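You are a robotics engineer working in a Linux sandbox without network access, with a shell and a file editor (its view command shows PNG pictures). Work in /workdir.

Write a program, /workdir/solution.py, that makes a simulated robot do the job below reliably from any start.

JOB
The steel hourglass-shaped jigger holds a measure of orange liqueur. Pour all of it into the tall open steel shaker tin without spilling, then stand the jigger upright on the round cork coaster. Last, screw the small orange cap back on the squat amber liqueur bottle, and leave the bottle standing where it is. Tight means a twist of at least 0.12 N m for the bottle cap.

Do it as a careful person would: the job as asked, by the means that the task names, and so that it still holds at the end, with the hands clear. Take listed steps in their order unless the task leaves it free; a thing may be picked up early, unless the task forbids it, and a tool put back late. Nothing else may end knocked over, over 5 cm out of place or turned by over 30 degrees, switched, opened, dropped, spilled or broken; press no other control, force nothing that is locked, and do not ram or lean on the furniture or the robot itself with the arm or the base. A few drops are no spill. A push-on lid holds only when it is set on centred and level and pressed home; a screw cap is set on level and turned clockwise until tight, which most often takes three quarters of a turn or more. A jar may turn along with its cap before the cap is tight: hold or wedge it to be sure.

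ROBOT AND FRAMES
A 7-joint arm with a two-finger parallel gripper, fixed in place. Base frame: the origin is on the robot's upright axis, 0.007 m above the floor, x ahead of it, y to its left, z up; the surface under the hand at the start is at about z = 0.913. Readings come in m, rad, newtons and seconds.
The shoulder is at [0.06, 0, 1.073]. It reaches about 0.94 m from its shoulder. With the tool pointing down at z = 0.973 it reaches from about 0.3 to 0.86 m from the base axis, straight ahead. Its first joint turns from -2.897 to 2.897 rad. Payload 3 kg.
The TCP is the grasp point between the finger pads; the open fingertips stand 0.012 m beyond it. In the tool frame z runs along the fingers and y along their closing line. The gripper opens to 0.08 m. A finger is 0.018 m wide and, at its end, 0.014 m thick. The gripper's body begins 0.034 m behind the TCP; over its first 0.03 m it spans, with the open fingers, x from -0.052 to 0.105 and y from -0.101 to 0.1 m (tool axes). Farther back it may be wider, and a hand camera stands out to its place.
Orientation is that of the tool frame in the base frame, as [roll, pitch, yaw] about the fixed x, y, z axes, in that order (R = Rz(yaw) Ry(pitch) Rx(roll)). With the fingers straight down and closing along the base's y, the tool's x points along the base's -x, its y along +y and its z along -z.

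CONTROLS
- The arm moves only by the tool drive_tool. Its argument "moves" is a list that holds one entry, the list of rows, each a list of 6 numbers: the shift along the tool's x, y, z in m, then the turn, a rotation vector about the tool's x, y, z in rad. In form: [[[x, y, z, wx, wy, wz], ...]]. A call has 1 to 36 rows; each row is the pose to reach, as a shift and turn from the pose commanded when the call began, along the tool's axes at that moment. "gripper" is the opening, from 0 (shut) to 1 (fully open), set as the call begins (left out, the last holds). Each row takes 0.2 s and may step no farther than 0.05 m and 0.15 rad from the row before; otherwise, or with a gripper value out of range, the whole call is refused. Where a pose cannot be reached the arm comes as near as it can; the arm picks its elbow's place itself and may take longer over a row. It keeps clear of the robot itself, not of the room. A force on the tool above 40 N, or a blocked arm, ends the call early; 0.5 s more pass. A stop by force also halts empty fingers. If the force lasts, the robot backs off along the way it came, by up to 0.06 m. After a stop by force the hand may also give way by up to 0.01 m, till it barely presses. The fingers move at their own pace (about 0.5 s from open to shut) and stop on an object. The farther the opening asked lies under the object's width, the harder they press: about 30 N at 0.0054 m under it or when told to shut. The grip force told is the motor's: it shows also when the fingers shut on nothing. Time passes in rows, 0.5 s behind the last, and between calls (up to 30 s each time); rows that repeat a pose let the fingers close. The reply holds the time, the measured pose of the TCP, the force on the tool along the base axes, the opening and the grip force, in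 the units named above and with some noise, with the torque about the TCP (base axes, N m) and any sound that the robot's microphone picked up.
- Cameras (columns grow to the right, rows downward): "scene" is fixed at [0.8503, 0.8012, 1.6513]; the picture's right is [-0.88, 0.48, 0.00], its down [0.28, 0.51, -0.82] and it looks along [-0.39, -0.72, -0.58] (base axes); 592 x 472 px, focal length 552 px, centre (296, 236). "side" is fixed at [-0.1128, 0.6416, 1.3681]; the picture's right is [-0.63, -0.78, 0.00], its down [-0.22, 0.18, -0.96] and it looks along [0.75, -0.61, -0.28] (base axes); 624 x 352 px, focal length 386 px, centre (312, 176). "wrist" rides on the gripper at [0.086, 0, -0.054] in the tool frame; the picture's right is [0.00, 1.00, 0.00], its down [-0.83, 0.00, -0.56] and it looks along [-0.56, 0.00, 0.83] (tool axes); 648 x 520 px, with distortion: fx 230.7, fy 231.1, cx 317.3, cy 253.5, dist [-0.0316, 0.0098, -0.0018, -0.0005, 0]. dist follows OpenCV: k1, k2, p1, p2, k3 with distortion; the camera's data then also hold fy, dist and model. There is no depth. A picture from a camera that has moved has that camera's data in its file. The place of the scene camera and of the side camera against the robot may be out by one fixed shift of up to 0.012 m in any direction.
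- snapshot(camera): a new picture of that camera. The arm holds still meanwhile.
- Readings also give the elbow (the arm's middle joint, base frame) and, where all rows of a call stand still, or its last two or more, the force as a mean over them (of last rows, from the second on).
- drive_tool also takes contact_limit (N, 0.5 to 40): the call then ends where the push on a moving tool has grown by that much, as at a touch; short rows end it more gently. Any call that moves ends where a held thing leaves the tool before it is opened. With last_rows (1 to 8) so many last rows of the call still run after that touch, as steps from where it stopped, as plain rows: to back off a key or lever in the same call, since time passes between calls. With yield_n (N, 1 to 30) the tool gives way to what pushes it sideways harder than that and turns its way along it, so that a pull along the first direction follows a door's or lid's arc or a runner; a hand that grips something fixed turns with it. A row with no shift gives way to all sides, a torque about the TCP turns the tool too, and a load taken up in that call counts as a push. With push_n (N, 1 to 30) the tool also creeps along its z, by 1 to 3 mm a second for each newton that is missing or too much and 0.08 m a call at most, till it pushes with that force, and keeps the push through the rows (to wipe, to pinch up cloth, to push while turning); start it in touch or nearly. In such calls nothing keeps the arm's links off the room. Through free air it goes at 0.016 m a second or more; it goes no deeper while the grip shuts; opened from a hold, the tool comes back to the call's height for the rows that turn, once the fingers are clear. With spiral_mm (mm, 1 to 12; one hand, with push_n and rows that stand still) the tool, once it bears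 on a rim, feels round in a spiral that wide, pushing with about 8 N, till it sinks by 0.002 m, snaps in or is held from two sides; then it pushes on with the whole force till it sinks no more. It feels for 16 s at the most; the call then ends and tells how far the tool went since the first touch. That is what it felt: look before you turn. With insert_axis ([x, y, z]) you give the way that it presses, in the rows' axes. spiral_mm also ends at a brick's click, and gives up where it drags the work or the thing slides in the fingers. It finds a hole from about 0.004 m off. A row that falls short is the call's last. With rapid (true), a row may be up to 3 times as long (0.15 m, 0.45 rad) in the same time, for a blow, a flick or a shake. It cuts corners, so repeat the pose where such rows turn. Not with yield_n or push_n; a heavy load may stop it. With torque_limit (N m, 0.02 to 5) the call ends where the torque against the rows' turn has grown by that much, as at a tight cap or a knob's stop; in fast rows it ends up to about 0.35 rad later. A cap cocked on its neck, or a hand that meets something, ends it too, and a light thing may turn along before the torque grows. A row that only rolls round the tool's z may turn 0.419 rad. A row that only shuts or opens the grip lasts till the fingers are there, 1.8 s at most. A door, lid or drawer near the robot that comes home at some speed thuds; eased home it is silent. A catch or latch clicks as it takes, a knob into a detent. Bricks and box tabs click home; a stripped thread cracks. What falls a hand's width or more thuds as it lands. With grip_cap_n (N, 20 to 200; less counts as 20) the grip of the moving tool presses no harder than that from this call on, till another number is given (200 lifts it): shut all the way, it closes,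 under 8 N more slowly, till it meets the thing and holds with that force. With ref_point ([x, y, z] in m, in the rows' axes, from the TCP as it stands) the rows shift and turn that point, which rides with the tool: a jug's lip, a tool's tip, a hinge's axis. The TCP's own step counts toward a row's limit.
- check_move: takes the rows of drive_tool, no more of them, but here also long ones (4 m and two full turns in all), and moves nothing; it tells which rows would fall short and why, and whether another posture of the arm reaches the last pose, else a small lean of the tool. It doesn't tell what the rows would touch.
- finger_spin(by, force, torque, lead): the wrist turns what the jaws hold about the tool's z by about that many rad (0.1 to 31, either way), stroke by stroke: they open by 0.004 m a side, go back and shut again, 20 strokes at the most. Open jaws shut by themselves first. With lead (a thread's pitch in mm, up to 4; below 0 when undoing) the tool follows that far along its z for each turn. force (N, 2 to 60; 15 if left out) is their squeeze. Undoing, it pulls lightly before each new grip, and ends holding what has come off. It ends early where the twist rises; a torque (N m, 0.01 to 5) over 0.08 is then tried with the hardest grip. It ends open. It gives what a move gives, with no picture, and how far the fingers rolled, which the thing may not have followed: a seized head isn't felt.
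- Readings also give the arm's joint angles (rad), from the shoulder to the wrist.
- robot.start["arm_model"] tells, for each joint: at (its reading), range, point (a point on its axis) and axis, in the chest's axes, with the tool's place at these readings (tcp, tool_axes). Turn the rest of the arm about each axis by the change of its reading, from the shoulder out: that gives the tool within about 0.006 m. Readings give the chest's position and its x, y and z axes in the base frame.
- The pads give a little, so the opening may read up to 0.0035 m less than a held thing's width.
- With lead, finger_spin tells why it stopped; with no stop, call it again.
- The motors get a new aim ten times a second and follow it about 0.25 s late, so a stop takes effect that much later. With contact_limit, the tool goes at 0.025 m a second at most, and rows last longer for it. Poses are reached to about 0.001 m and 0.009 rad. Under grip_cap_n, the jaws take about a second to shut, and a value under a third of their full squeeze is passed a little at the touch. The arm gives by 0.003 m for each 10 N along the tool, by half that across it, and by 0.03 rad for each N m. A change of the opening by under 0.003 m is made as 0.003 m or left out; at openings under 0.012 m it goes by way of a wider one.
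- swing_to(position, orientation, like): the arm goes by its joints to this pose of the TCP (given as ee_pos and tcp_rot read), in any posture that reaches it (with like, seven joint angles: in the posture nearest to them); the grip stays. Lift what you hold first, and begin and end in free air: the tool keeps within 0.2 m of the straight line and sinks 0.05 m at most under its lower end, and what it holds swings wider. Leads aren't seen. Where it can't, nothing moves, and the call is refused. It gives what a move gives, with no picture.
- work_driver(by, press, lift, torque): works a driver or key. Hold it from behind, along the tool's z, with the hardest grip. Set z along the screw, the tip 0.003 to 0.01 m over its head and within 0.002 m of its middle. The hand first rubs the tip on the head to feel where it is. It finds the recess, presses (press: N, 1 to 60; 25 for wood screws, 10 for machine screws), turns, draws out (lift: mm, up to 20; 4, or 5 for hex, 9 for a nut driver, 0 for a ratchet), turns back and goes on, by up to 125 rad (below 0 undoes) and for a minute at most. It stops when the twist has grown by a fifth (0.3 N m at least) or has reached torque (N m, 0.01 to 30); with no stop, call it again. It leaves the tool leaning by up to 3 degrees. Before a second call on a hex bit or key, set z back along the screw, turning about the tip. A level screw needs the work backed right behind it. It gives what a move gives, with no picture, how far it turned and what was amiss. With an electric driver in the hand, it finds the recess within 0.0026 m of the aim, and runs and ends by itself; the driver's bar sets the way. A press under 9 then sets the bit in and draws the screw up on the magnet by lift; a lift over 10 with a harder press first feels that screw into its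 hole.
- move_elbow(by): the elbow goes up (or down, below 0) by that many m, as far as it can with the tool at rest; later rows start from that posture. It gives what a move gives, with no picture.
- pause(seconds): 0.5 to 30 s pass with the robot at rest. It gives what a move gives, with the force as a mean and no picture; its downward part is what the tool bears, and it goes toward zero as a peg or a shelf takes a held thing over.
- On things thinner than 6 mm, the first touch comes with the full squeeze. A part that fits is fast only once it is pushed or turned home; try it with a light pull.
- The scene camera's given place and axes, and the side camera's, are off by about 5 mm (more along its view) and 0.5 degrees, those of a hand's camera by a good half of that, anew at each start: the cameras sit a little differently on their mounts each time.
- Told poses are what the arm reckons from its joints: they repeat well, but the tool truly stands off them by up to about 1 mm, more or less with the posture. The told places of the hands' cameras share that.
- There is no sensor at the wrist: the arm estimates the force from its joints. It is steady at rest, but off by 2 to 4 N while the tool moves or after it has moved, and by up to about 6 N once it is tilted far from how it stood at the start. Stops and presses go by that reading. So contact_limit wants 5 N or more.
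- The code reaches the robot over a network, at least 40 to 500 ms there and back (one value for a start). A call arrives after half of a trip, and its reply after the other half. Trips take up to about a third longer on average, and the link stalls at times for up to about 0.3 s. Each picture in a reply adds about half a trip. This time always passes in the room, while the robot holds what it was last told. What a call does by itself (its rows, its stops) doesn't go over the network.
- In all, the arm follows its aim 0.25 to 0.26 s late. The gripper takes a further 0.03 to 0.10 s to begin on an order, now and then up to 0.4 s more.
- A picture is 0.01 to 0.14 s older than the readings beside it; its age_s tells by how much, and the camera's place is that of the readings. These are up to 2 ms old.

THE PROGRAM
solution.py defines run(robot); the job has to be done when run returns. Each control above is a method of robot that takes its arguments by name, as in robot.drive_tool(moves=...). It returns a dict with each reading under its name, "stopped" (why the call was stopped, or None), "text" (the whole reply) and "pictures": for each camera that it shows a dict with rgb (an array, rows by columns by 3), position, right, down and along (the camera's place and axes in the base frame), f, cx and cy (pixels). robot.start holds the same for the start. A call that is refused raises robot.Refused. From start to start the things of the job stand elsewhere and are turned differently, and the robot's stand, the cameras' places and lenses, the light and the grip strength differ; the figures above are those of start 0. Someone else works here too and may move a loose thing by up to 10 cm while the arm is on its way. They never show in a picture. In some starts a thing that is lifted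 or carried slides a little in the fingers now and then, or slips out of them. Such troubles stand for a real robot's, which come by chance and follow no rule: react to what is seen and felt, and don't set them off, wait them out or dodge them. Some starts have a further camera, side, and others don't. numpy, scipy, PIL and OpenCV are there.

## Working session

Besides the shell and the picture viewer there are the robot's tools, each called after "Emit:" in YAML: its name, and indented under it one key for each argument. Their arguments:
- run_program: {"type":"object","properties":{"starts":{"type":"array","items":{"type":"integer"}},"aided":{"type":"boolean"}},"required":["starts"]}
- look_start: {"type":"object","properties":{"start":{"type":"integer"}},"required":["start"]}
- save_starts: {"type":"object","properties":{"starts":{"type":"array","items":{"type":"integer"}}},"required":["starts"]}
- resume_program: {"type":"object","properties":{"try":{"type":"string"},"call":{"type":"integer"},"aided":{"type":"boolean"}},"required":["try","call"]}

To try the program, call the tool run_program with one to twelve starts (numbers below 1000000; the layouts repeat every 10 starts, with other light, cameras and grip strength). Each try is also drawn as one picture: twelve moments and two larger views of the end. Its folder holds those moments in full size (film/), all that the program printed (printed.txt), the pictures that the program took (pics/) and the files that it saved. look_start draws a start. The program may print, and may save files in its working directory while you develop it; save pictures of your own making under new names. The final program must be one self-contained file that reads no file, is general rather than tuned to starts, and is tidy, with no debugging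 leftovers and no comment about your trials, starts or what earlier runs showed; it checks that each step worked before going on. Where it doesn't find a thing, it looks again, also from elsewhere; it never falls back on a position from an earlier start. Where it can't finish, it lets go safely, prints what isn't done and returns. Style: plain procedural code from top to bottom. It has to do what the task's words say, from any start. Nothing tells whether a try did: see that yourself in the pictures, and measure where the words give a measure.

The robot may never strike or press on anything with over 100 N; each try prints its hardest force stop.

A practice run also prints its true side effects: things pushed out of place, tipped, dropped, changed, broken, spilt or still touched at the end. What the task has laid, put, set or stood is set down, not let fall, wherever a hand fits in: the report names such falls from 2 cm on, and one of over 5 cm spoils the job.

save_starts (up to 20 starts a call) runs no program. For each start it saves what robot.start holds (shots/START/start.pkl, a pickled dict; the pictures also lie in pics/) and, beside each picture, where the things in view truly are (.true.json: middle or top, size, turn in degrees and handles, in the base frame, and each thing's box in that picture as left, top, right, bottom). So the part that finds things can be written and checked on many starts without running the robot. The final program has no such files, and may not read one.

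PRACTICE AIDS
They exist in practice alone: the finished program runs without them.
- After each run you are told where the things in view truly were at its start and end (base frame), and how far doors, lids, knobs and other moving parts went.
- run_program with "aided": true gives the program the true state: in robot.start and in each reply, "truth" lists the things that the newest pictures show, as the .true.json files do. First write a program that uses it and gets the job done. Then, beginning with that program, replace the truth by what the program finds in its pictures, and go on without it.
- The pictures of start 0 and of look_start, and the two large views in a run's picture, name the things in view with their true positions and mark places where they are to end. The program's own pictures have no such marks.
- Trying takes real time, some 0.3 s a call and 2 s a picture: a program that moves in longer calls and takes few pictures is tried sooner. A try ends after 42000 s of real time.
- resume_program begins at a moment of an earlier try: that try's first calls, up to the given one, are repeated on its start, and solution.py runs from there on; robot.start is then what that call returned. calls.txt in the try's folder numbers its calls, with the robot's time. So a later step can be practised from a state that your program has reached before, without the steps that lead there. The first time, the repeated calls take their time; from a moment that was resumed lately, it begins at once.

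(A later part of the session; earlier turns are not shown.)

View /workdir/dev/ov_scene_0.png

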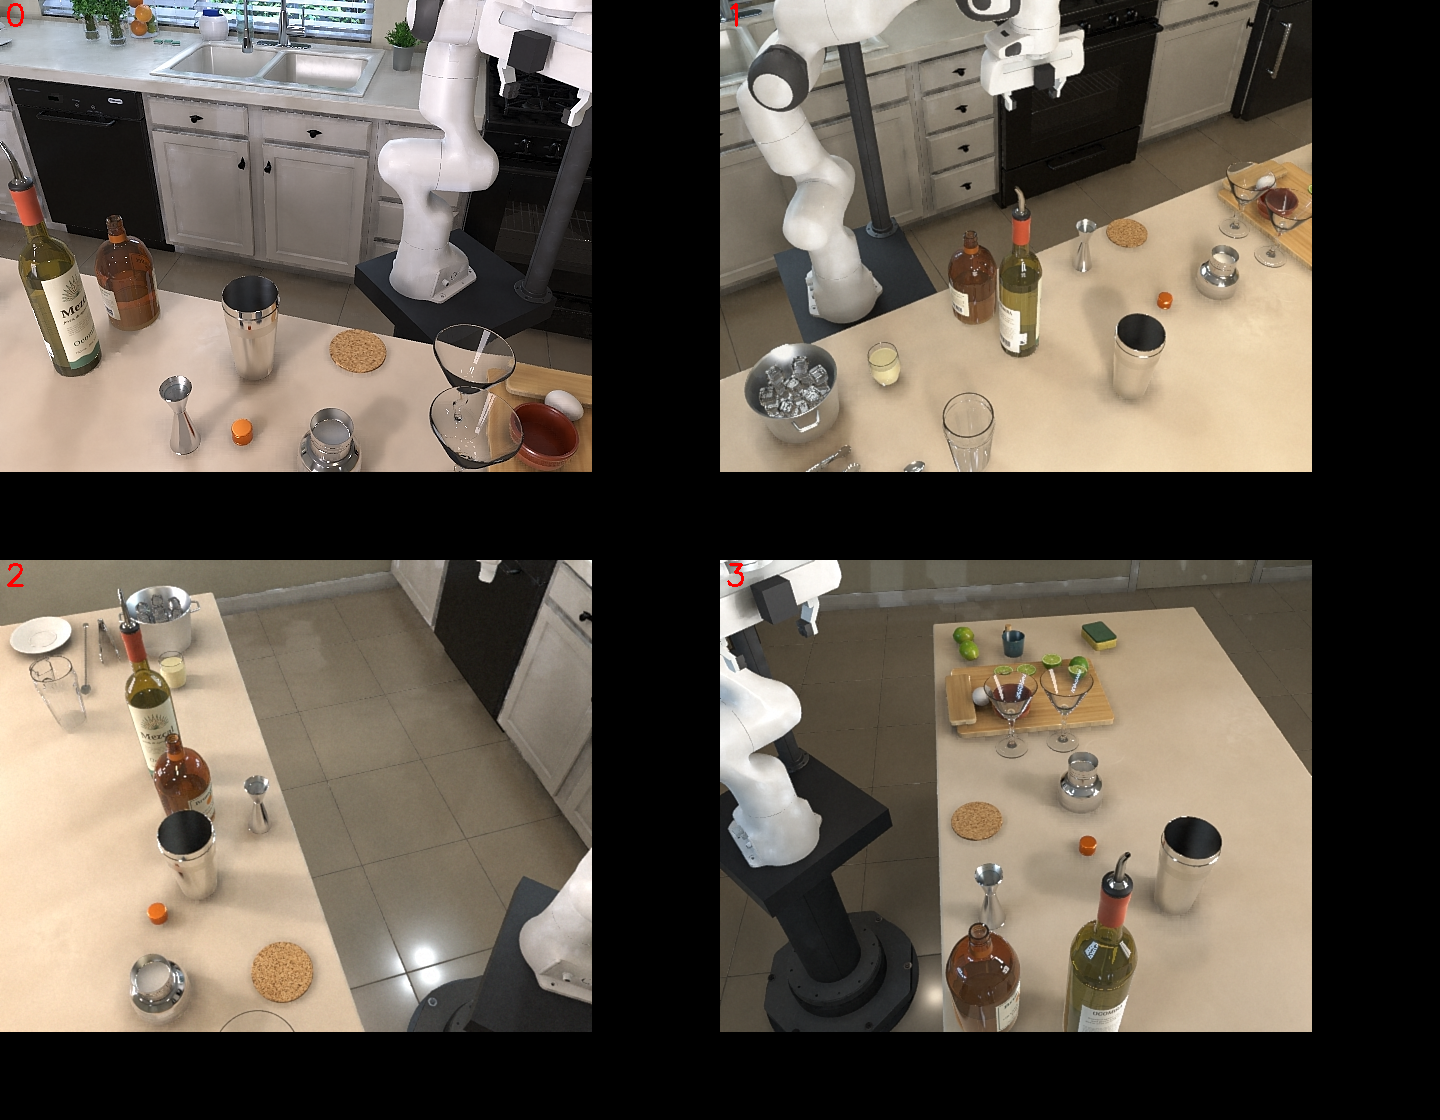

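View /workdir/dev/ov_scene_4.png

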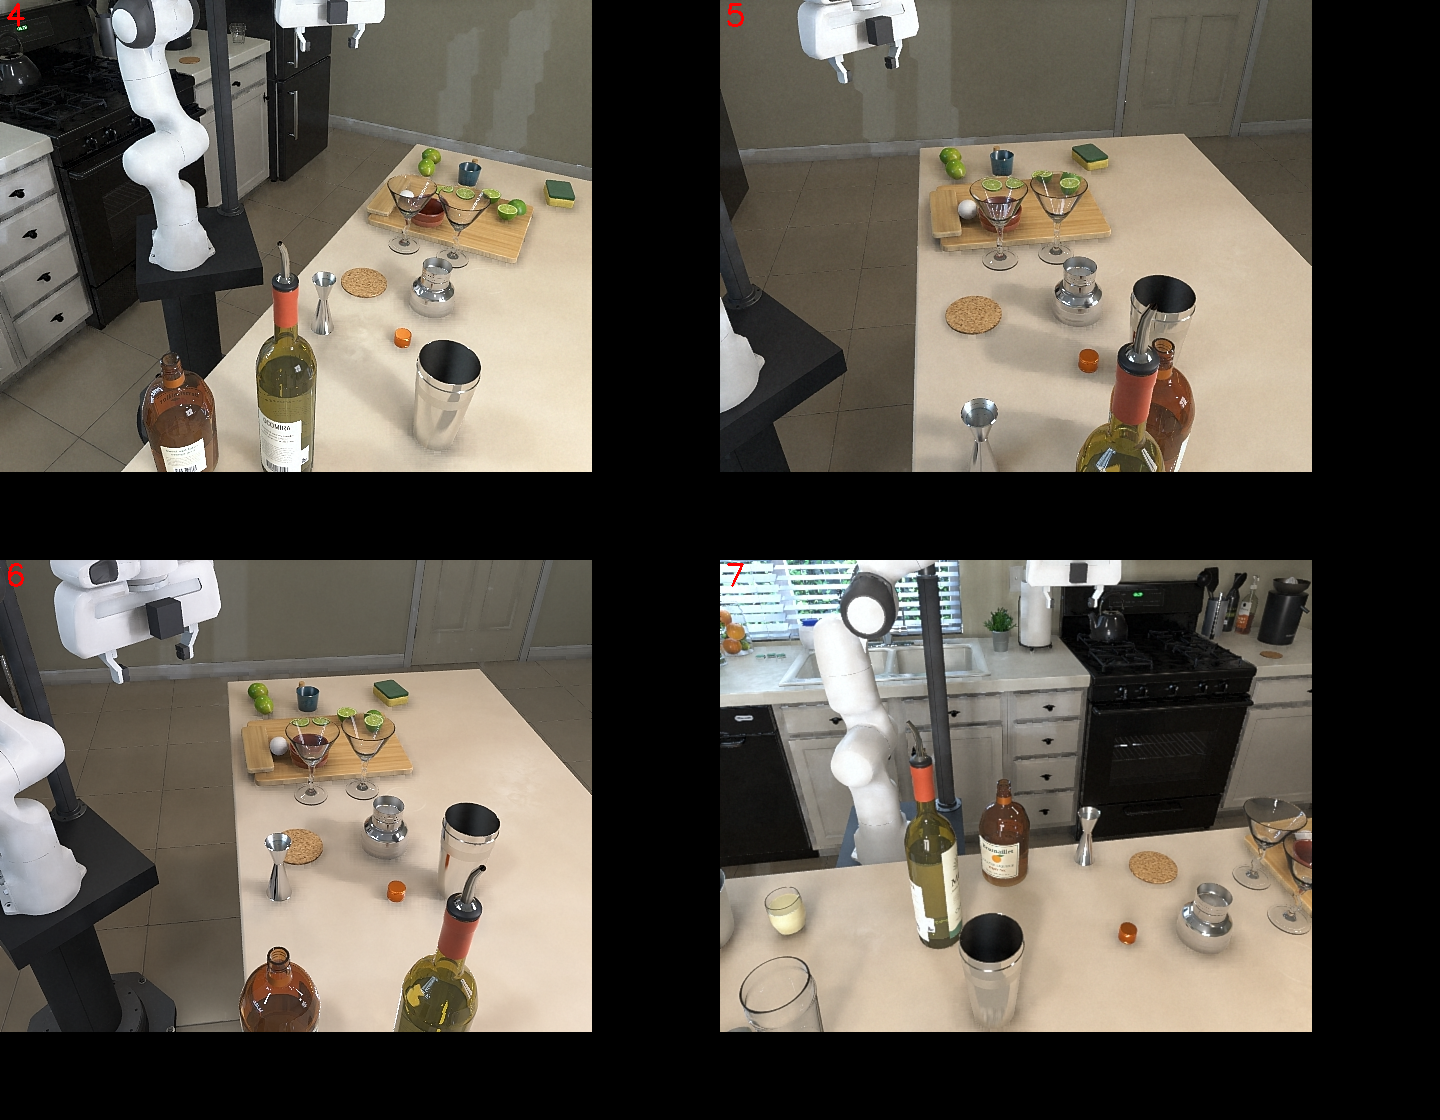

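View /workdir/dev/ov_scene_8.png

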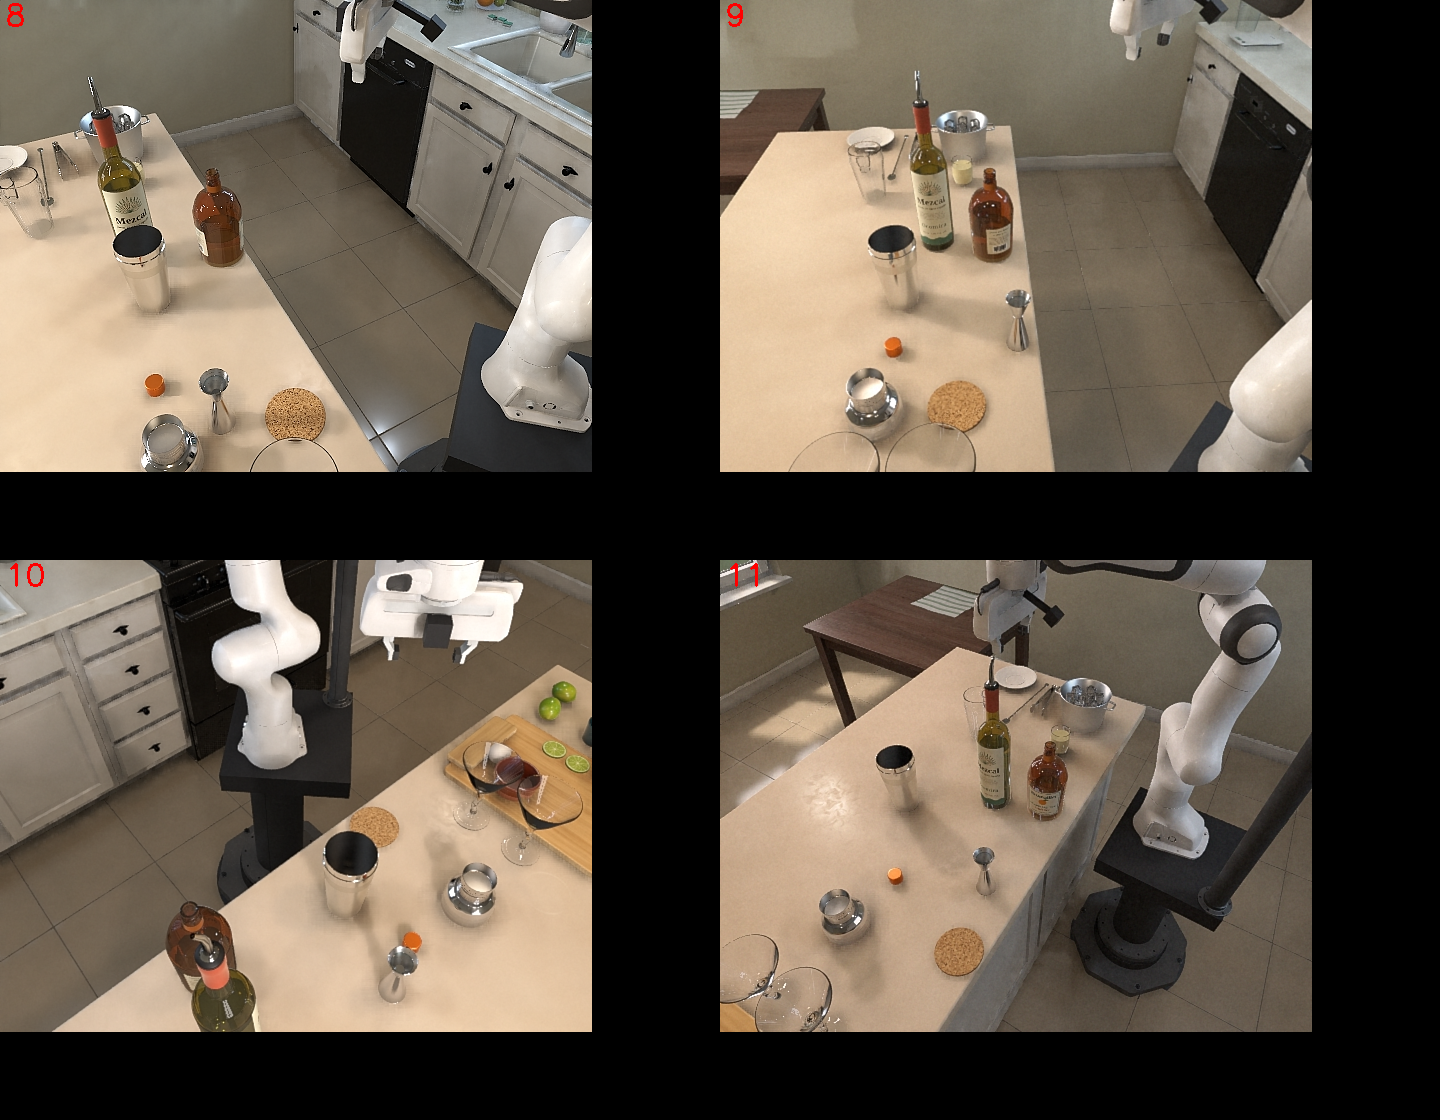

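View /workdir/dev/ov_wrist_0.png

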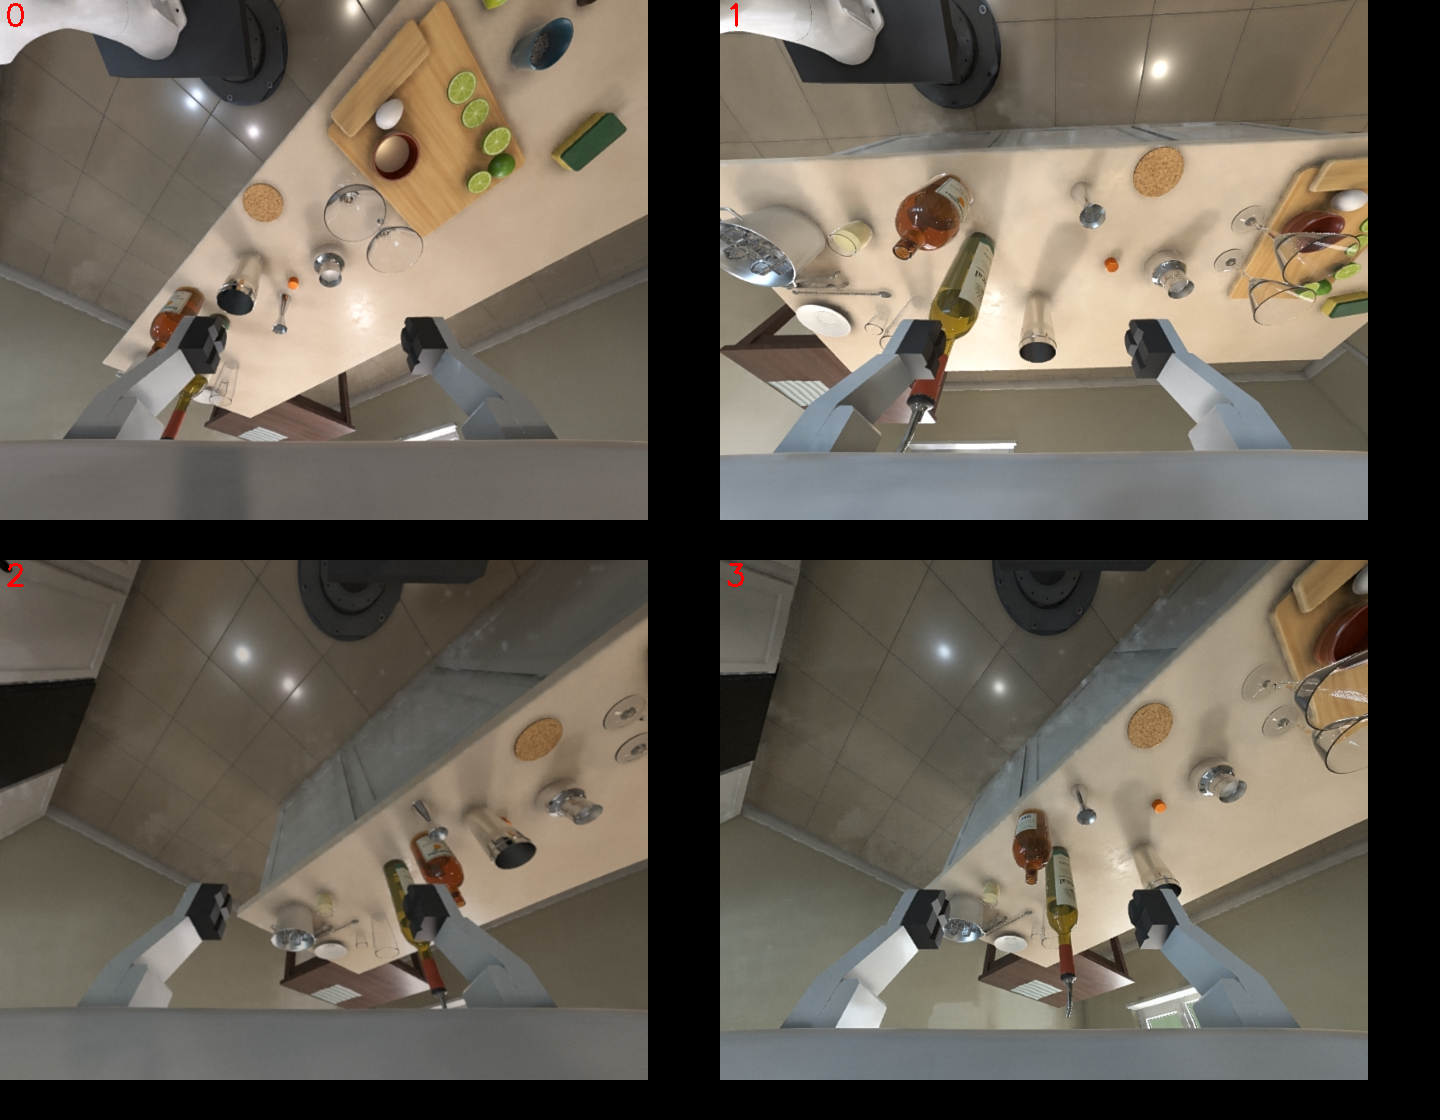

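View /workdir/dev/ov_side_4.png

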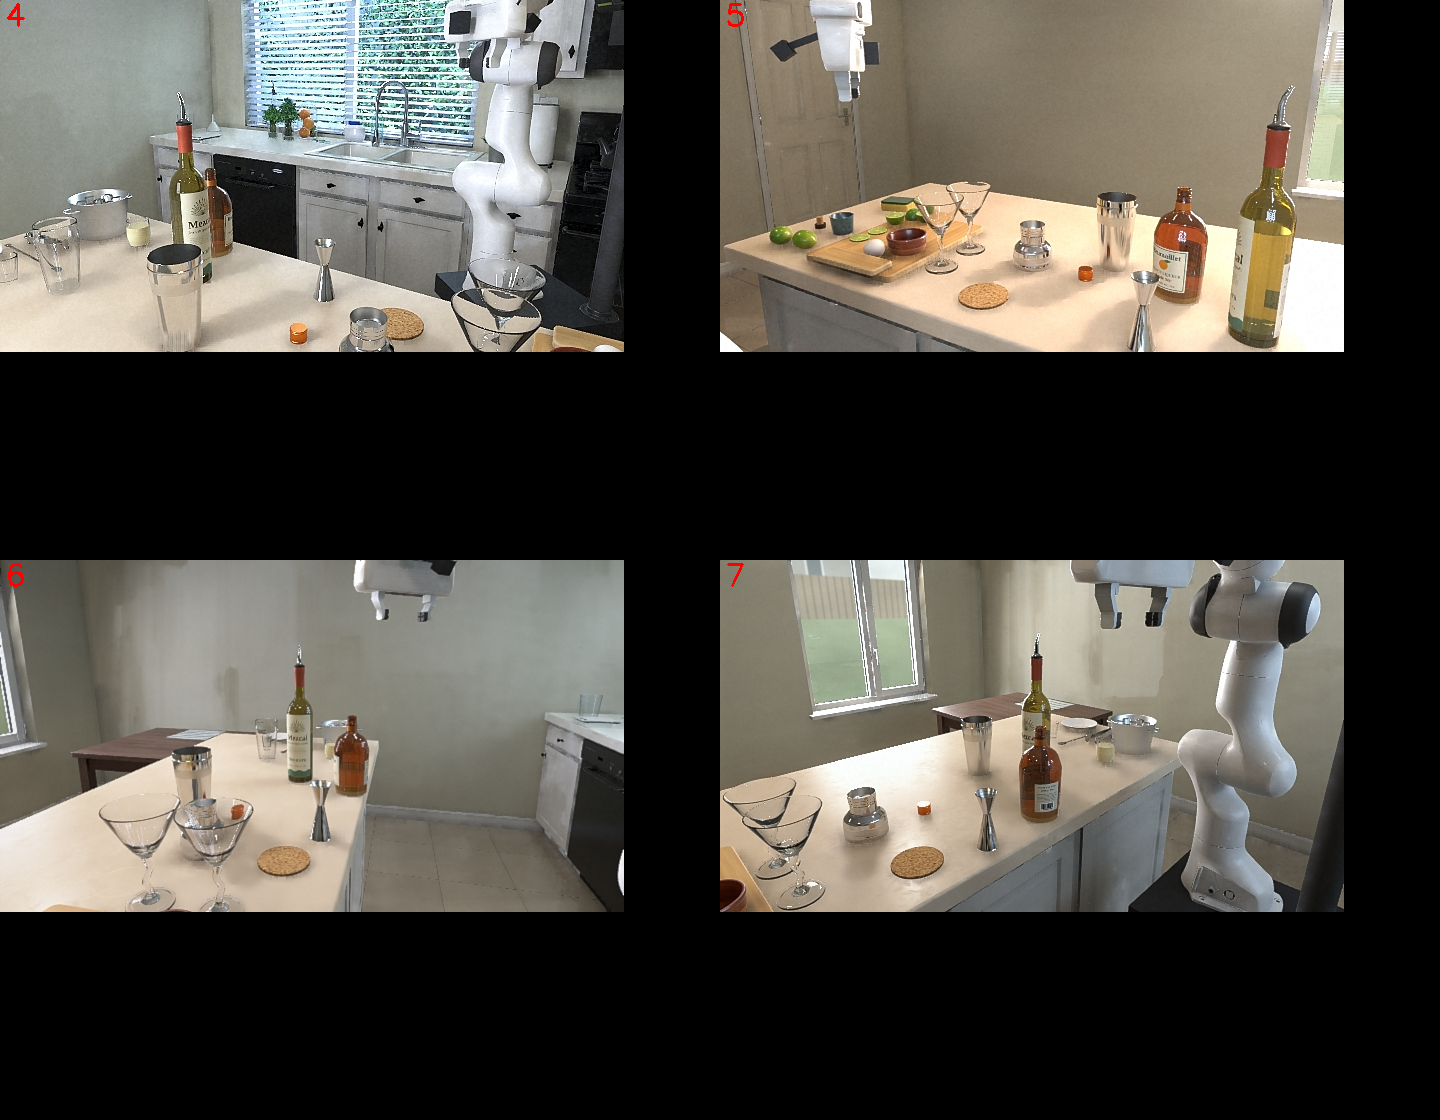

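Emit:
save_starts:
  starts: [20,21,22,23,24,25,26,27,28,29,30,31,32,33,34,35,36,37,38,39]

```text
shots/20: start.pkl, pics/000_scene.true.json, pics/000_wrist.true.json, pics/000_side.true.json
shots/21: start.pkl, pics/000_scene.true.json, pics/000_wrist.true.json, pics/000_side.true.json
shots/22: start.pkl, pics/000_scene.true.json, pics/000_wrist.true.json, pics/000_side.true.json
shots/23: start.pkl, pics/000_scene.true.json, pics/000_wrist.true.json, pics/000_side.true.json
shots/24: start.pkl, pics/000_scene.true.json, pics/000_wrist.true.json, pics/000_side.true.json
shots/25: start.pkl, pics/000_scene.true.json, pics/000_wrist.true.json, pics/000_side.true.json
shots/26: start.pkl, pics/000_scene.true.json, pics/000_wrist.true.json, pics/000_side.true.json
shots/27: start.pkl, pics/000_scene.true.json, pics/000_wrist.true.json, pics/000_side.true.json
shots/28: start.pkl, pics/000_scene.true.json, pics/000_wrist.true.json, pics/000_side.true.json
shots/29: start.pkl, pics/000_scene.true.json, pics/000_wrist.true.json, pics/000_side.true.json
shots/30: start.pkl, pics/000_scene.true.json, pics/000_wrist.true.json, pics/000_side.true.json
shots/31: start.pkl, pics/000_scene.true.json, pics/000_wrist.true.json, pics/000_side.true.json
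shots/32: start.pkl, pics/000_scene.true.json, pics/000_wrist.true.json, pics/000_side.true.json
shots/33: start.pkl, pics/000_scene.true.json, pics/000_wrist.true.json, pics/000_side.true.json
shots/34: start.pkl, pics/000_scene.true.json, pics/000_wrist.true.json, pics/000_side.true.json
shots/35: start.pkl, pics/000_scene.true.json, pics/000_wrist.true.json, pics/000_side.true.json
shots/36: start.pkl, pics/000_scene.true.json, pics/000_wrist.true.json, pics/000_side.true.json
shots/37: start.pkl, pics/000_scene.true.json, pics/000_wrist.true.json, pics/000_side.true.json
shots/38: start.pkl, pics/000_scene.true.json, pics/000_wrist.true.json, pics/000_side.true.json
shots/39: start.pkl, pics/000_scene.true.json, pics/000_wrist.true.json, pics/000_side.true.json
```

Emit:
save_starts:
  starts: [40,41,42,43,44,45,46,47,48,49,50,51,52,53,54,55,56,57,58,59]

```text
shots/40: start.pkl, pics/000_scene.true.json, pics/000_wrist.true.json, pics/000_side.true.json
shots/41: start.pkl, pics/000_scene.true.json, pics/000_wrist.true.json, pics/000_side.true.json
shots/42: start.pkl, pics/000_scene.true.json, pics/000_wrist.true.json, pics/000_side.true.json
shots/43: start.pkl, pics/000_scene.true.json, pics/000_wrist.true.json, pics/000_side.true.json
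shots/44: start.pkl, pics/000_scene.true.json, pics/000_wrist.true.json, pics/000_side.true.json
shots/45: start.pkl, pics/000_scene.true.json, pics/000_wrist.true.json, pics/000_side.true.json
shots/46: start.pkl, pics/000_scene.true.json, pics/000_wrist.true.json, pics/000_side.true.json
shots/47: start.pkl, pics/000_scene.true.json, pics/000_wrist.true.json, pics/000_side.true.json
shots/48: start.pkl, pics/000_scene.true.json, pics/000_wrist.true.json, pics/000_side.true.json
shots/49: start.pkl, pics/000_scene.true.json, pics/000_wrist.true.json, pics/000_side.true.json
shots/50: start.pkl, pics/000_scene.true.json, pics/000_wrist.true.json, pics/000_side.true.json
shots/51: start.pkl, pics/000_scene.true.json, pics/000_wrist.true.json, pics/000_side.true.json
shots/52: start.pkl, pics/000_scene.true.json, pics/000_wrist.true.json, pics/000_side.true.json
shots/53: start.pkl, pics/000_scene.true.json, pics/000_wrist.true.json, pics/000_side.true.json
shots/54: start.pkl, pics/000_scene.true.json, pics/000_wrist.true.json, pics/000_side.true.json
shots/55: start.pkl, pics/000_scene.true.json, pics/000_wrist.true.json, pics/000_side.true.json
shots/56: start.pkl, pics/000_scene.true.json, pics/000_wrist.true.json, pics/000_side.true.json
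shots/57: start.pkl, pics/000_scene.true.json, pics/000_wrist.true.json, pics/000_side.true.json
shots/58: start.pkl, pics/000_scene.true.json, pics/000_wrist.true.json, pics/000_side.true.json
shots/59: start.pkl, pics/000_scene.true.json, pics/000_wrist.true.json, pics/000_side.true.json
```

```bash
cd /workdir && cat > solution.py <<'E'
import numpy as np, time
def show(r):
    print({k:(v if k!='pictures' else list(v)) for k,v in r.items() if k not in('arm_model',)})
def run(robot):
    print([a for a in dir(robot) if not a.startswith('_')])
    print(robot.start.get('truth'))
    r=robot.drive_tool(moves=[[[0,0,-0.01,0,0,0],[0,0,-0.02,0,0,0]]]); r.pop('truth',0); show(r)
    r=robot.check_move(moves=[[[-0.2,0,0,0,0,0],[-0.8,0,0,0,0,0]]]); r.pop('truth',0); show(r)
    r=robot.snapshot(camera='wrist'); r.pop('truth',0); show(r)
E
```

```text
(no output)
```

Emit:
run_program:
  starts: [0]
  aided: true

```text
start 0: the program ran to its end; ended at 2 s after 3 calls; force stops 0; side effects: none; picture: runs/004_start0/film.png
truly, at the start (base frame, m): jigger middle [0.756, 0.281, 0.974], turned -111.0 degrees; shaker tin middle [0.602, 0.198, 0.996], turned 163.0 degrees; coaster top [0.427, 0.254, 0.919], turned 160.0 degrees; orange liqueur bottle middle [0.747, -0.028, 1.022], turned -75.0 degrees; martini glass middle [0.383, 0.454, 0.996], turned 115.0 degrees
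truly, at the end (base frame, m): jigger middle [0.756, 0.281, 0.974], turned -111.0 degrees; shaker tin middle [0.602, 0.198, 0.996], turned 163.0 degrees; coaster top [0.427, 0.254, 0.919], turned 160.0 degrees; orange liqueur bottle middle [0.747, -0.028, 1.022], turned -75.0 degrees; martini glass middle [0.383, 0.454, 0.996], turned 115.0 degrees
['Refused', 'start']
[{'name': 'jigger', 'centre': [0.756, 0.281, 0.974], 'size': [0.046, 0.046, 0.122], 'yaw': -111.0, 'tilt': 0, 'foot_top_z': [0.913, 1.035]}, {'name': 'shaker tin', 'centre': [0.602, 0.198, 0.996], 'size': [0.087, 0.087, 0.166], 'yaw': 163.0, 'tilt': 0, 'foot_top_z': [0.913, 1.079]}, {'name': 'coaster', 'top': [0.427, 0.254, 0.919], 'size': [0.08, 0.08], 'yaw': 160.0}, {'name': 'orange liqueur bottle', 'centre': [0.747, -0.028, 1.022], 'size': [0.1, 0.097, 0.218], 'yaw': -75.0, 'tilt': 0, 'foot_top_z': [0.913, 1.131]}, {'name': 'martini glass', 'centre': [0.383, 0.454, 0.996], 'size': [0.11, 0.11, 0.165], 'yaw': 115.0, 'tilt': 0, 'foot_top_z': [0.913, 1.078]}]
{'stopped': None, 'text': "time_s: 1.1\nee_pos: [0.2944, 0.3855, 1.4191]\ntcp_rot: [3.141, 0.0, 3.14]\ncontact_force: [-0.1, -0.3, -1.1]\nft_torque: [0.08, -0.01, 0.0]\nopening: 0.08\ngrasp_force: 0.2\njoint angles: [0.93, -0.12, 0.082, 1.279, 0.01, 1.983, 1.018]\nelbow: [0.081, 0.039, 1.3969]\njoints allow a turn about the tool's z of: [1.047, -4.712]\nchest position: [0.0, -0.0, 1.0729]\nchest axes: [[1.0, 0.0, 0.0], [0.0, 1.0, 0.0], [0.0, 0.0, 1.0]]", 'time_s': 1.1, 'ee_pos': [0.2944, 0.3855, 1.4191], 'tcp_rot': [3.141, 0.0, 3.14], 'contact_force': [-0.1, -0.3, -1.1], 'ft_torque': [0.08, -0.01, 0.0], 'opening': 0.08, 'grasp_force': 0.2, 'joint angles': [0.93, -0.12, 0.082, 1.279, 0.01, 1.983, 1.018], 'elbow': [0.081, 0.039, 1.3969], "joints allow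 a turn about the tool's z of": [1.047, -4.712], 'chest position': [0.0, -0.0, 1.0729], 'chest axes': [[1.0, 0.0, 0.0], [0.0, 1.0, 0.0], [0.0, 0.0, 1.0]], 'pictures': []}
{'stopped': None, 'text': 'would fall short: row 1, 2 (row 1: the arm is stretched; short by 0.041 m and 0.0 rad; no clear posture reaches the last pose from here)', 'would fall short': 'row 1, 2 (row 1: the arm is stretched; short by 0.041 m and 0.0 rad; no clear posture reaches the last pose from here)', 'pictures': []}
{'stopped': None, 'text': 'taken', 'taken': '', 'pictures': ['wrist']}
```

```bash
cd /workdir && ls -R runs | head -40; cat runs/004_start0/calls.txt; cat > dev/lay.py <<'E'
import pickle, json, numpy as np, cv2, glob
for l in range(10):
  for i in range(l,60,10):
    s=pickle.load(open(f'shots/{i}/start.pkl','rb'))
    T={}
    for f in glob.glob(f'shots/{i}/pics/*.true.json'):
        for t in json.load(open(f))['things']: T[t['name']]=t
    o=''
    for n,sh in [('jigger','J'),('shaker tin','T'),('coaster','C'),('orange liqueur bottle','B'),('mezcal bottle','M'),('bottle pourer','P'),('bottle cap','cap')]:
        if n in T:
            c=T[n].get('centre',T[n].get('top')); o+=f' {sh}({c[0]:.3f},{c[1]:.3f})'
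    print(i,T['jigger']['foot_top_z'][0],o,[n for n in T if 'cap' in n and 'shaker' not in n])
E
python3 dev/lay.py
```

```text
runs:
004_start0

runs/004_start0:
calls.txt
film
film.png
pics
printed.txt
solution.py

runs/004_start0/film:
00_0s.png
01_0s.png
02_0s.png
03_0s.png
04_0s.png
05_0s.png
06_2s.png
07_2s.png
08_2s.png
09_2s.png
10_2s.png
11_2s.png

runs/004_start0/pics:
000_scene.json
000_scene.png
000_side.json
000_side.png
000_wrist.json
000_wrist.png
003_wrist.json
003_wrist.png
1 1.1 s drive_tool
2 1.4 s check_move
3 1.9 s snapshot
0 0.913  J(0.756,0.281) T(0.602,0.198) C(0.427,0.254) B(0.747,-0.028) []
10 0.915  J(0.756,0.281) T(0.602,0.198) C(0.427,0.254) B(0.747,-0.027) []
20 0.922  J(0.756,0.281) T(0.602,0.198) C(0.427,0.254) B(0.747,-0.028) []
30 0.917  J(0.756,0.281) T(0.602,0.198) C(0.427,0.254) B(0.747,-0.028) []
40 0.912  J(0.756,0.281) T(0.602,0.198) C(0.427,0.254) B(0.747,-0.027) M(0.865,0.039) P(0.865,0.039) []
50 0.925  J(0.756,0.281) T(0.602,0.198) C(0.427,0.254) B(0.747,-0.028) []
1 0.915  J(0.360,0.500) T(0.684,0.408) C(0.319,0.653) B(0.367,0.222) M(0.494,0.266) P(0.494,0.266) []
11 0.921  J(0.308,0.548) T(0.632,0.456) C(0.267,0.701) B(0.315,0.270) M(0.442,0.314) P(0.442,0.314) []
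21 0.921  J(0.308,0.548) T(0.632,0.456) C(0.267,0.701) B(0.315,0.270) M(0.442,0.314) P(0.442,0.314) []
31 0.929  J(0.308,0.548) T(0.632,0.456) C(0.267,0.701) B(0.315,0.270) M(0.442,0.314) P(0.442,0.314) []
41 0.924  J(0.308,0.548) T(0.632,0.456) C(0.267,0.701) B(0.315,0.270) P(0.442,0.314) []
51 0.914  J(0.360,0.500) T(0.684,0.408) C(0.319,0.653) B(0.367,0.222) M(0.494,0.266) P(0.494,0.266) []
2 0.914  J(0.656,0.132) T(0.683,0.297) C(0.472,0.363) B(0.784,0.180) []
12 0.92  J(0.656,0.132) T(0.683,0.297) C(0.472,0.363) B(0.784,0.180) []
22 0.917  J(0.656,0.132) T(0.683,0.297) C(0.472,0.363) B(0.784,0.180) []
32 0.923  J(0.656,0.132) T(0.683,0.297) C(0.472,0.363) B(0.784,0.180) P(0.895,0.108) []
42 0.911  J(0.656,0.132) T(0.683,0.297) C(0.472,0.363) B(0.784,0.180) []
52 0.921  J(0.656,0.132) T(0.683,0.297) C(0.472,0.363) B(0.784,0.180) []
3 0.91  J(0.636,0.068) T(0.853,0.293) C(0.468,0.213) B(0.735,-0.056) []
13 0.92  J(0.636,0.067) T(0.853,0.293) C(0.468,0.213) B(0.735,-0.056) []
23 0.911  J(0.636,0.068) T(0.853,0.293) C(0.468,0.213) B(0.735,-0.056) []
33 0.917  J(0.636,0.067) T(0.853,0.293) C(0.468,0.213) B(0.735,-0.056) []
43 0.921  J(0.636,0.067) T(0.853,0.293) C(0.468,0.213) B(0.735,-0.056) []
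53 0.929  J(0.636,0.068) T(0.853,0.293) C(0.468,0.213) B(0.735,-0.056) M(0.868,0.019) P(0.868,0.019) []
4 0.921  J(0.616,0.257) T(0.894,0.363) C(0.505,0.382) B(0.849,-0.023) []
14 0.928  J(0.616,0.257) T(0.894,0.363) C(0.505,0.382) B(0.849,-0.023) []
24 0.918  J(0.616,0.257) T(0.894,0.363) C(0.505,0.382) B(0.849,-0.023) []
34 0.919  J(0.616,0.257) T(0.894,0.363) C(0.505,0.382) B(0.849,-0.023) P(0.889,0.124) []
44 0.923  J(0.616,0.257) T(0.894,0.363) C(0.505,0.382) B(0.849,-0.023) []
54 0.926  J(0.616,0.257) T(0.894,0.363) C(0.505,0.382) B(0.849,-0.023) P(0.889,0.124) []
5 0.929  J(0.682,0.095) T(0.769,0.387) C(0.458,0.318) B(0.836,0.238) []
15 0.921  J(0.682,0.095) T(0.769,0.387) C(0.458,0.318) B(0.836,0.238) []
25 0.921  J(0.682,0.095) T(0.769,0.387) C(0.458,0.318) B(0.836,0.238) P(0.878,0.074) []
35 0.92  J(0.682,0.095) T(0.769,0.387) C(0.458,0.318) B(0.836,0.238) []
45 0.92  J(0.682,0.095) T(0.769,0.387) C(0.458,0.318) B(0.836,0.238) []
55 0.927  J(0.682,0.095) T(0.769,0.387) C(0.458,0.318) B(0.836,0.238) P(0.878,0.074) []
6 0.924  J(0.553,0.247) T(0.773,0.473) C(0.494,0.353) B(0.768,0.042) []
16 0.929  J(0.553,0.247) T(0.773,0.473) C(0.494,0.353) B(0.768,0.042) []
26 0.929  J(0.553,0.247) T(0.773,0.473) C(0.494,0.353) B(0.768,0.042) []
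36 0.926  J(0.553,0.247) T(0.773,0.473) C(0.494,0.353) B(0.768,0.042) []
46 0.917  J(0.553,0.247) T(0.773,0.473) C(0.494,0.353) B(0.768,0.042) []
56 0.911  J(0.553,0.247) T(0.773,0.473) C(0.494,0.353) B(0.768,0.042) []
7 0.926  J(0.359,0.468) T(0.689,0.241) C(0.407,0.604) B(0.378,0.294) []
17 0.914  J(0.139,0.450) T(0.532,0.522) C(0.076,0.579) B(0.275,0.339) []
27 0.923  J(0.360,0.468) T(0.689,0.241) C(0.407,0.604) B(0.378,0.294) M(0.524,0.161) P(0.524,0.161) []
37 0.929  J(0.359,0.468) T(0.689,0.241) C(0.407,0.604) B(0.378,0.294) M(0.524,0.161) P(0.524,0.161) []
47 0.912  J(0.139,0.449) T(0.532,0.521) C(0.076,0.579) B(0.276,0.339) M(0.472,0.348) P(0.472,0.348) []
57 0.914  J(0.139,0.449) T(0.532,0.521) C(0.076,0.579) B(0.276,0.339) P(0.472,0.348) []
8 0.916  J(0.535,0.398) T(0.785,0.224) C(0.427,0.343) B(0.727,0.049) []
18 0.913  J(0.535,0.398) T(0.785,0.224) C(0.427,0.343) B(0.727,0.049) []
28 0.912  J(0.536,0.398) T(0.785,0.224) C(0.427,0.343) B(0.727,0.048) []
38 0.911  J(0.536,0.398) T(0.785,0.224) C(0.427,0.343) B(0.727,0.048) P(0.881,0.133) []
48 0.912  J(0.536,0.398) T(0.785,0.224) C(0.427,0.343) B(0.727,0.048) []
58 0.918  J(0.536,0.398) T(0.785,0.224) C(0.427,0.343) B(0.727,0.048) []
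9 0.913  J(0.484,0.145) T(0.740,0.225) C(0.466,0.319) B(0.715,-0.017) P(0.836,0.049) []
19 0.929  J(0.484,0.145) T(0.740,0.225) C(0.466,0.319) B(0.715,-0.017) []
29 0.926  J(0.484,0.145) T(0.740,0.226) C(0.466,0.319) B(0.715,-0.017) []
39 0.923  J(0.484,0.145) T(0.740,0.225) C(0.466,0.319) B(0.715,-0.017) P(0.836,0.049) []
49 0.917  J(0.484,0.145) T(0.740,0.226) C(0.466,0.319) B(0.715,-0.017) []
59 0.924  J(0.484,0.145) T(0.740,0.226) C(0.466,0.319) B(0.715,-0.017) M(0.836,0.049) P(0.836,0.049) []
```

```bash
cd /workdir && cat > dev/z.py <<'E'
import pickle, numpy as np, cv2
def L(i): return pickle.load(open(f'shots/{i}/start.pkl','rb'))
def crop(im,x0,y0,x1,y1,s): return cv2.resize(im[y0:y1,x0:x1],None,fx=s,fy=s,interpolation=cv2.INTER_CUBIC)
a=crop(L(1)['pictures']['wrist']['rgb'],140,300,260,400,5)
b=crop(L(1)['pictures']['wrist']['rgb'],380,300,500,400,5)
c=crop(L(5)['pictures']['side']['rgb'],45,0,165,100,5)
d=crop(L(11)['pictures']['scene']['rgb'],235,0,355,100,5)
cv2.imwrite('dev/z.png',np.vstack([np.hstack([a,b]),np.hstack([c,d])])[:,:,::-1])
E
python3 dev/z.py
```

```text
(no output)
```

View /workdir/dev/z.png

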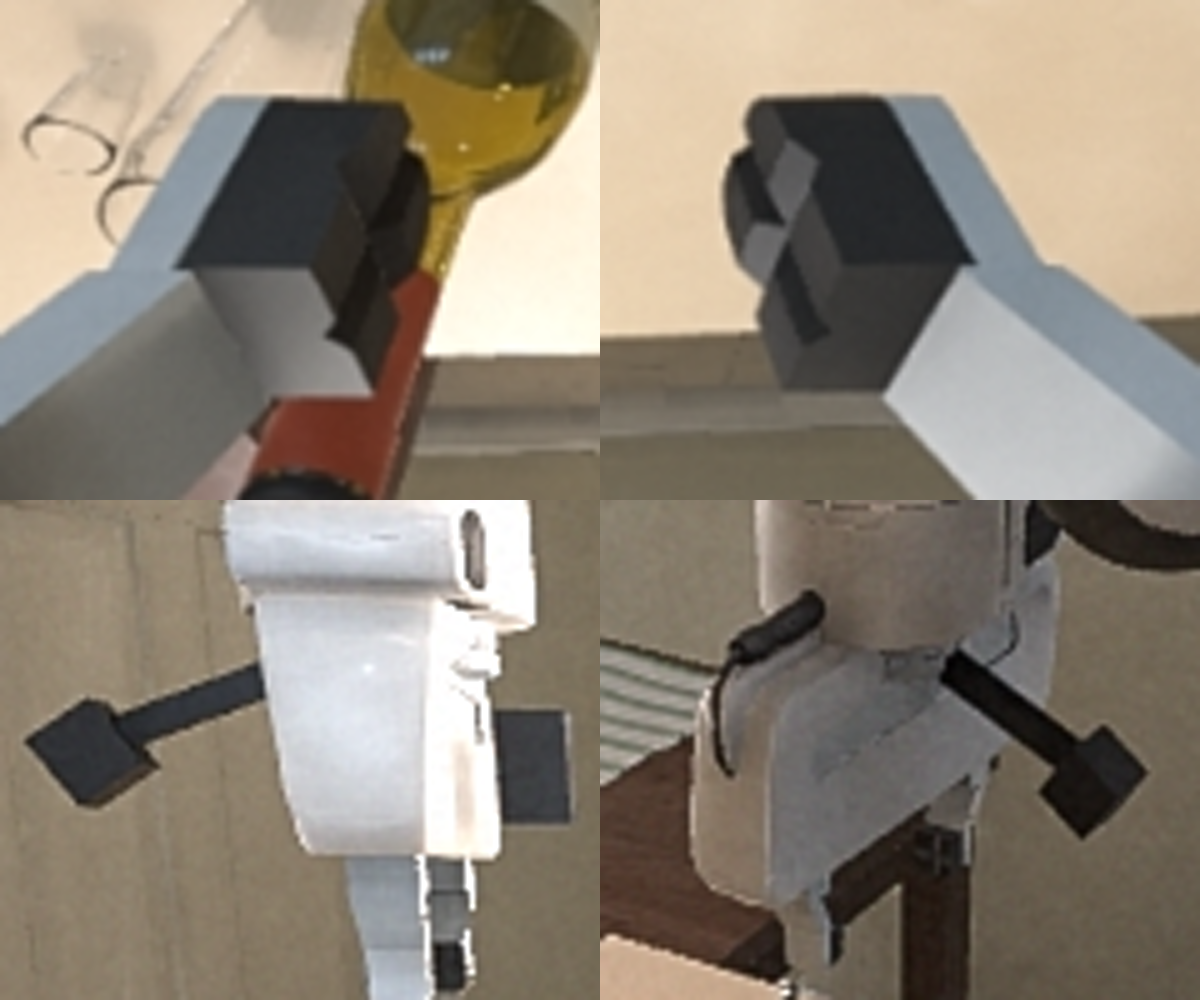

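```bash
cd /workdir && cat > dev/lib0.py <<'E'
import numpy as np, cv2, pickle
from scipy.spatial.transform import Rotation as Rot
def rv(v): return Rot.from_rotvec(v).as_matrix()
def rotz(a): return rv([0,0,a])
def pose(r): return np.array(r['ee_pos']), Rot.from_euler('xyz',r['tcp_rot']).as_matrix()
def hand(az,pitch,roll=0):
    z=np.array([np.cos(az)*np.cos(pitch),np.sin(az)*np.cos(pitch),-np.sin(pitch)])
    x=np.array([np.cos(az)*np.sin(pitch),np.sin(az)*np.sin(pitch),np.cos(pitch)])
    return np.column_stack([x,np.cross(z,x),z])@rotz(roll)
def arm_of(s):
    m=s['arm_model']; c=np.array(s['chest position'])
    ax=np.array(m['axis']); ax/=np.linalg.norm(ax,axis=1)[:,None]
    return dict(at=np.array(m['at']),lo=np.array(m['range'])[:,0],hi=np.array(m['range'])[:,1],pt=np.array(m['point'])+c,ax=ax,tcp=np.array(m['tcp'])+c,R=Rot.from_matrix(np.array(m['tool_axes']).T).as_matrix())
def fk(A,q):
    q=np.atleast_2d(q); n=len(q)
    R=np.tile(np.eye(3),(n,1,1)); t=np.zeros((n,3)); P=[];X=[]
    for j in range(7):
        p=R@A['pt'][j]+t; P.append(p); X.append(R@A['ax'][j])
        R=R@rv(np.outer(q[:,j]-A['at'][j],A['ax'][j])); t=p-R@A['pt'][j]
    return R@A['tcp']+t,R@A['R'],np.stack(P,1),np.stack(X,1)
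def ik(A,q,p,R,it=30):
    q=np.atleast_2d(q).copy()
    for _ in range(it):
        tp,tR,P,X=fk(A,q)
        e=np.hstack([p-tp,0.3*Rot.from_matrix(R@tR.transpose(0,2,1)).as_rotvec()])
        J=np.concatenate([np.cross(X,tp[:,None]-P),0.3*X],2)
        d=(J@np.linalg.solve(J.transpose(0,2,1)@J+1e-4*np.eye(6),e[:,:,None]))[:,:,0]
        d/=np.maximum(1,np.abs(d).max(1)/0.3)[:,None]
        q=np.clip(q+d,A['lo'],A['hi'])
    return q,np.linalg.norm(e,axis=1)
def project(c,X):
    R=np.array([c['right'],c['down'],c['along']]); v=(np.asarray(X)-c['position'])@R.T
    x=v[...,0]/v[...,2]; y=v[...,1]/v[...,2]
    k=c.get('dist',np.zeros(5)); r=x*x+y*y; g=1+k[0]*r+k[1]*r*r+k[4]*r**3
    return np.stack([c['f']*(x*g+2*k[2]*x*y+k[3]*(r+2*x*x))+c['cx'],c.get('fy',c['f'])*(y*g+k[2]*(r+2*y*y)+2*k[3]*x*y)+c['cy']],-1)
def go(robot,r,p,R,step=0.04,turn=0.12,**kw):
    p0,R0=pose(r); d=R0.T@(p-p0); w=Rot.from_matrix(R0.T@R).as_rotvec()
    n=int(max(np.linalg.norm(d)/step,np.linalg.norm(w)/turn))+1
    rows=[(np.r_[d,w]*(i+1)/n).tolist() for i in range(n)]
    return robot.drive_tool(moves=[rows+rows[-1:]],**kw)
E
cat > dev/e1.py <<'E'
def run(robot):
    r=robot.start; A=arm_of(r); T={t['name']:t for t in r['truth']}
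    zt=T['jigger']['foot_top_z'][0]
    log=[{k:v for k,v in r.items()}]
    def mv(p,R,snap=True,cams=('wrist',)):
        nonlocal r
        q0=np.array(r['joint angles']); p0,R0=pose(r); q=q0
        w=Rot.from_matrix(R0.T@R).as_rotvec()
        for s in np.linspace(0,1,40): q,e=ik(A,q,p0+(np.array(p)-p0)*s,R0@rv(w*s),3)
        r=go(robot,r,np.array(p),R)
        print(r['time_s'],r['stopped'],(pose(r)[0]-p).round(4),Rot.from_matrix(R.T@pose(r)[1]).as_rotvec().round(3),r['contact_force'],r['ft_torque'])
        print('    ',r['joint angles'],q[0].round(2))
        d=dict(r)
        if snap:
            d['pictures']={}
            for c in cams:
                s=robot.snapshot(camera=c); d['pictures'][c]=s['pictures'][c]
                for t in s['truth']:
                    if t['name'] not in T: print(t)
                    T[t['name']]=t
        log.append(d)
    p,R=pose(r)
    mv([p[0],p[1],1.42],R,False)
    for az in (-0.1,0.45,1.0,0.45):
        mv([0.55*np.cos(az),0.55*np.sin(az),1.42],hand(az,np.pi/2,np.pi))
    az=0.6
    mv([0.55*np.cos(az),0.55*np.sin(az),1.2],hand(az,np.pi/2,np.pi))
    mv([0.55*np.cos(az),0.55*np.sin(az),1.2],hand(az,np.pi/2,np.pi/2))
    mv([0.55*np.cos(az),0.55*np.sin(az),1.2],hand(az,np.pi/2,0))
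    J=np.array(T['jigger']['centre']); az=np.arctan2(J[1],J[0]-0.06)
    mv([0.6,0.3,1.15],hand(0.5,0.7),cams=('wrist','scene','side'))
    mv([0.6,0.3,1.10],hand(0.7,0.4),cams=('wrist','scene','side'))
    mv([0.6,0.2,1.2],hand(0.2,0.4))
    mv([0.6,0.0,1.2],hand(0.0,0.2),cams=('wrist','scene','side'))
    mv([0.55,-0.15,1.2],hand(0.4,0.0))
    mv([0.55,-0.15,1.0],hand(0.6,-0.2),cams=('wrist','scene','side'))
    pickle.dump((log,T),open('e1.pkl','wb'))
E
cat dev/lib0.py dev/e1.py > solution.py
```

```text
(no output)
```

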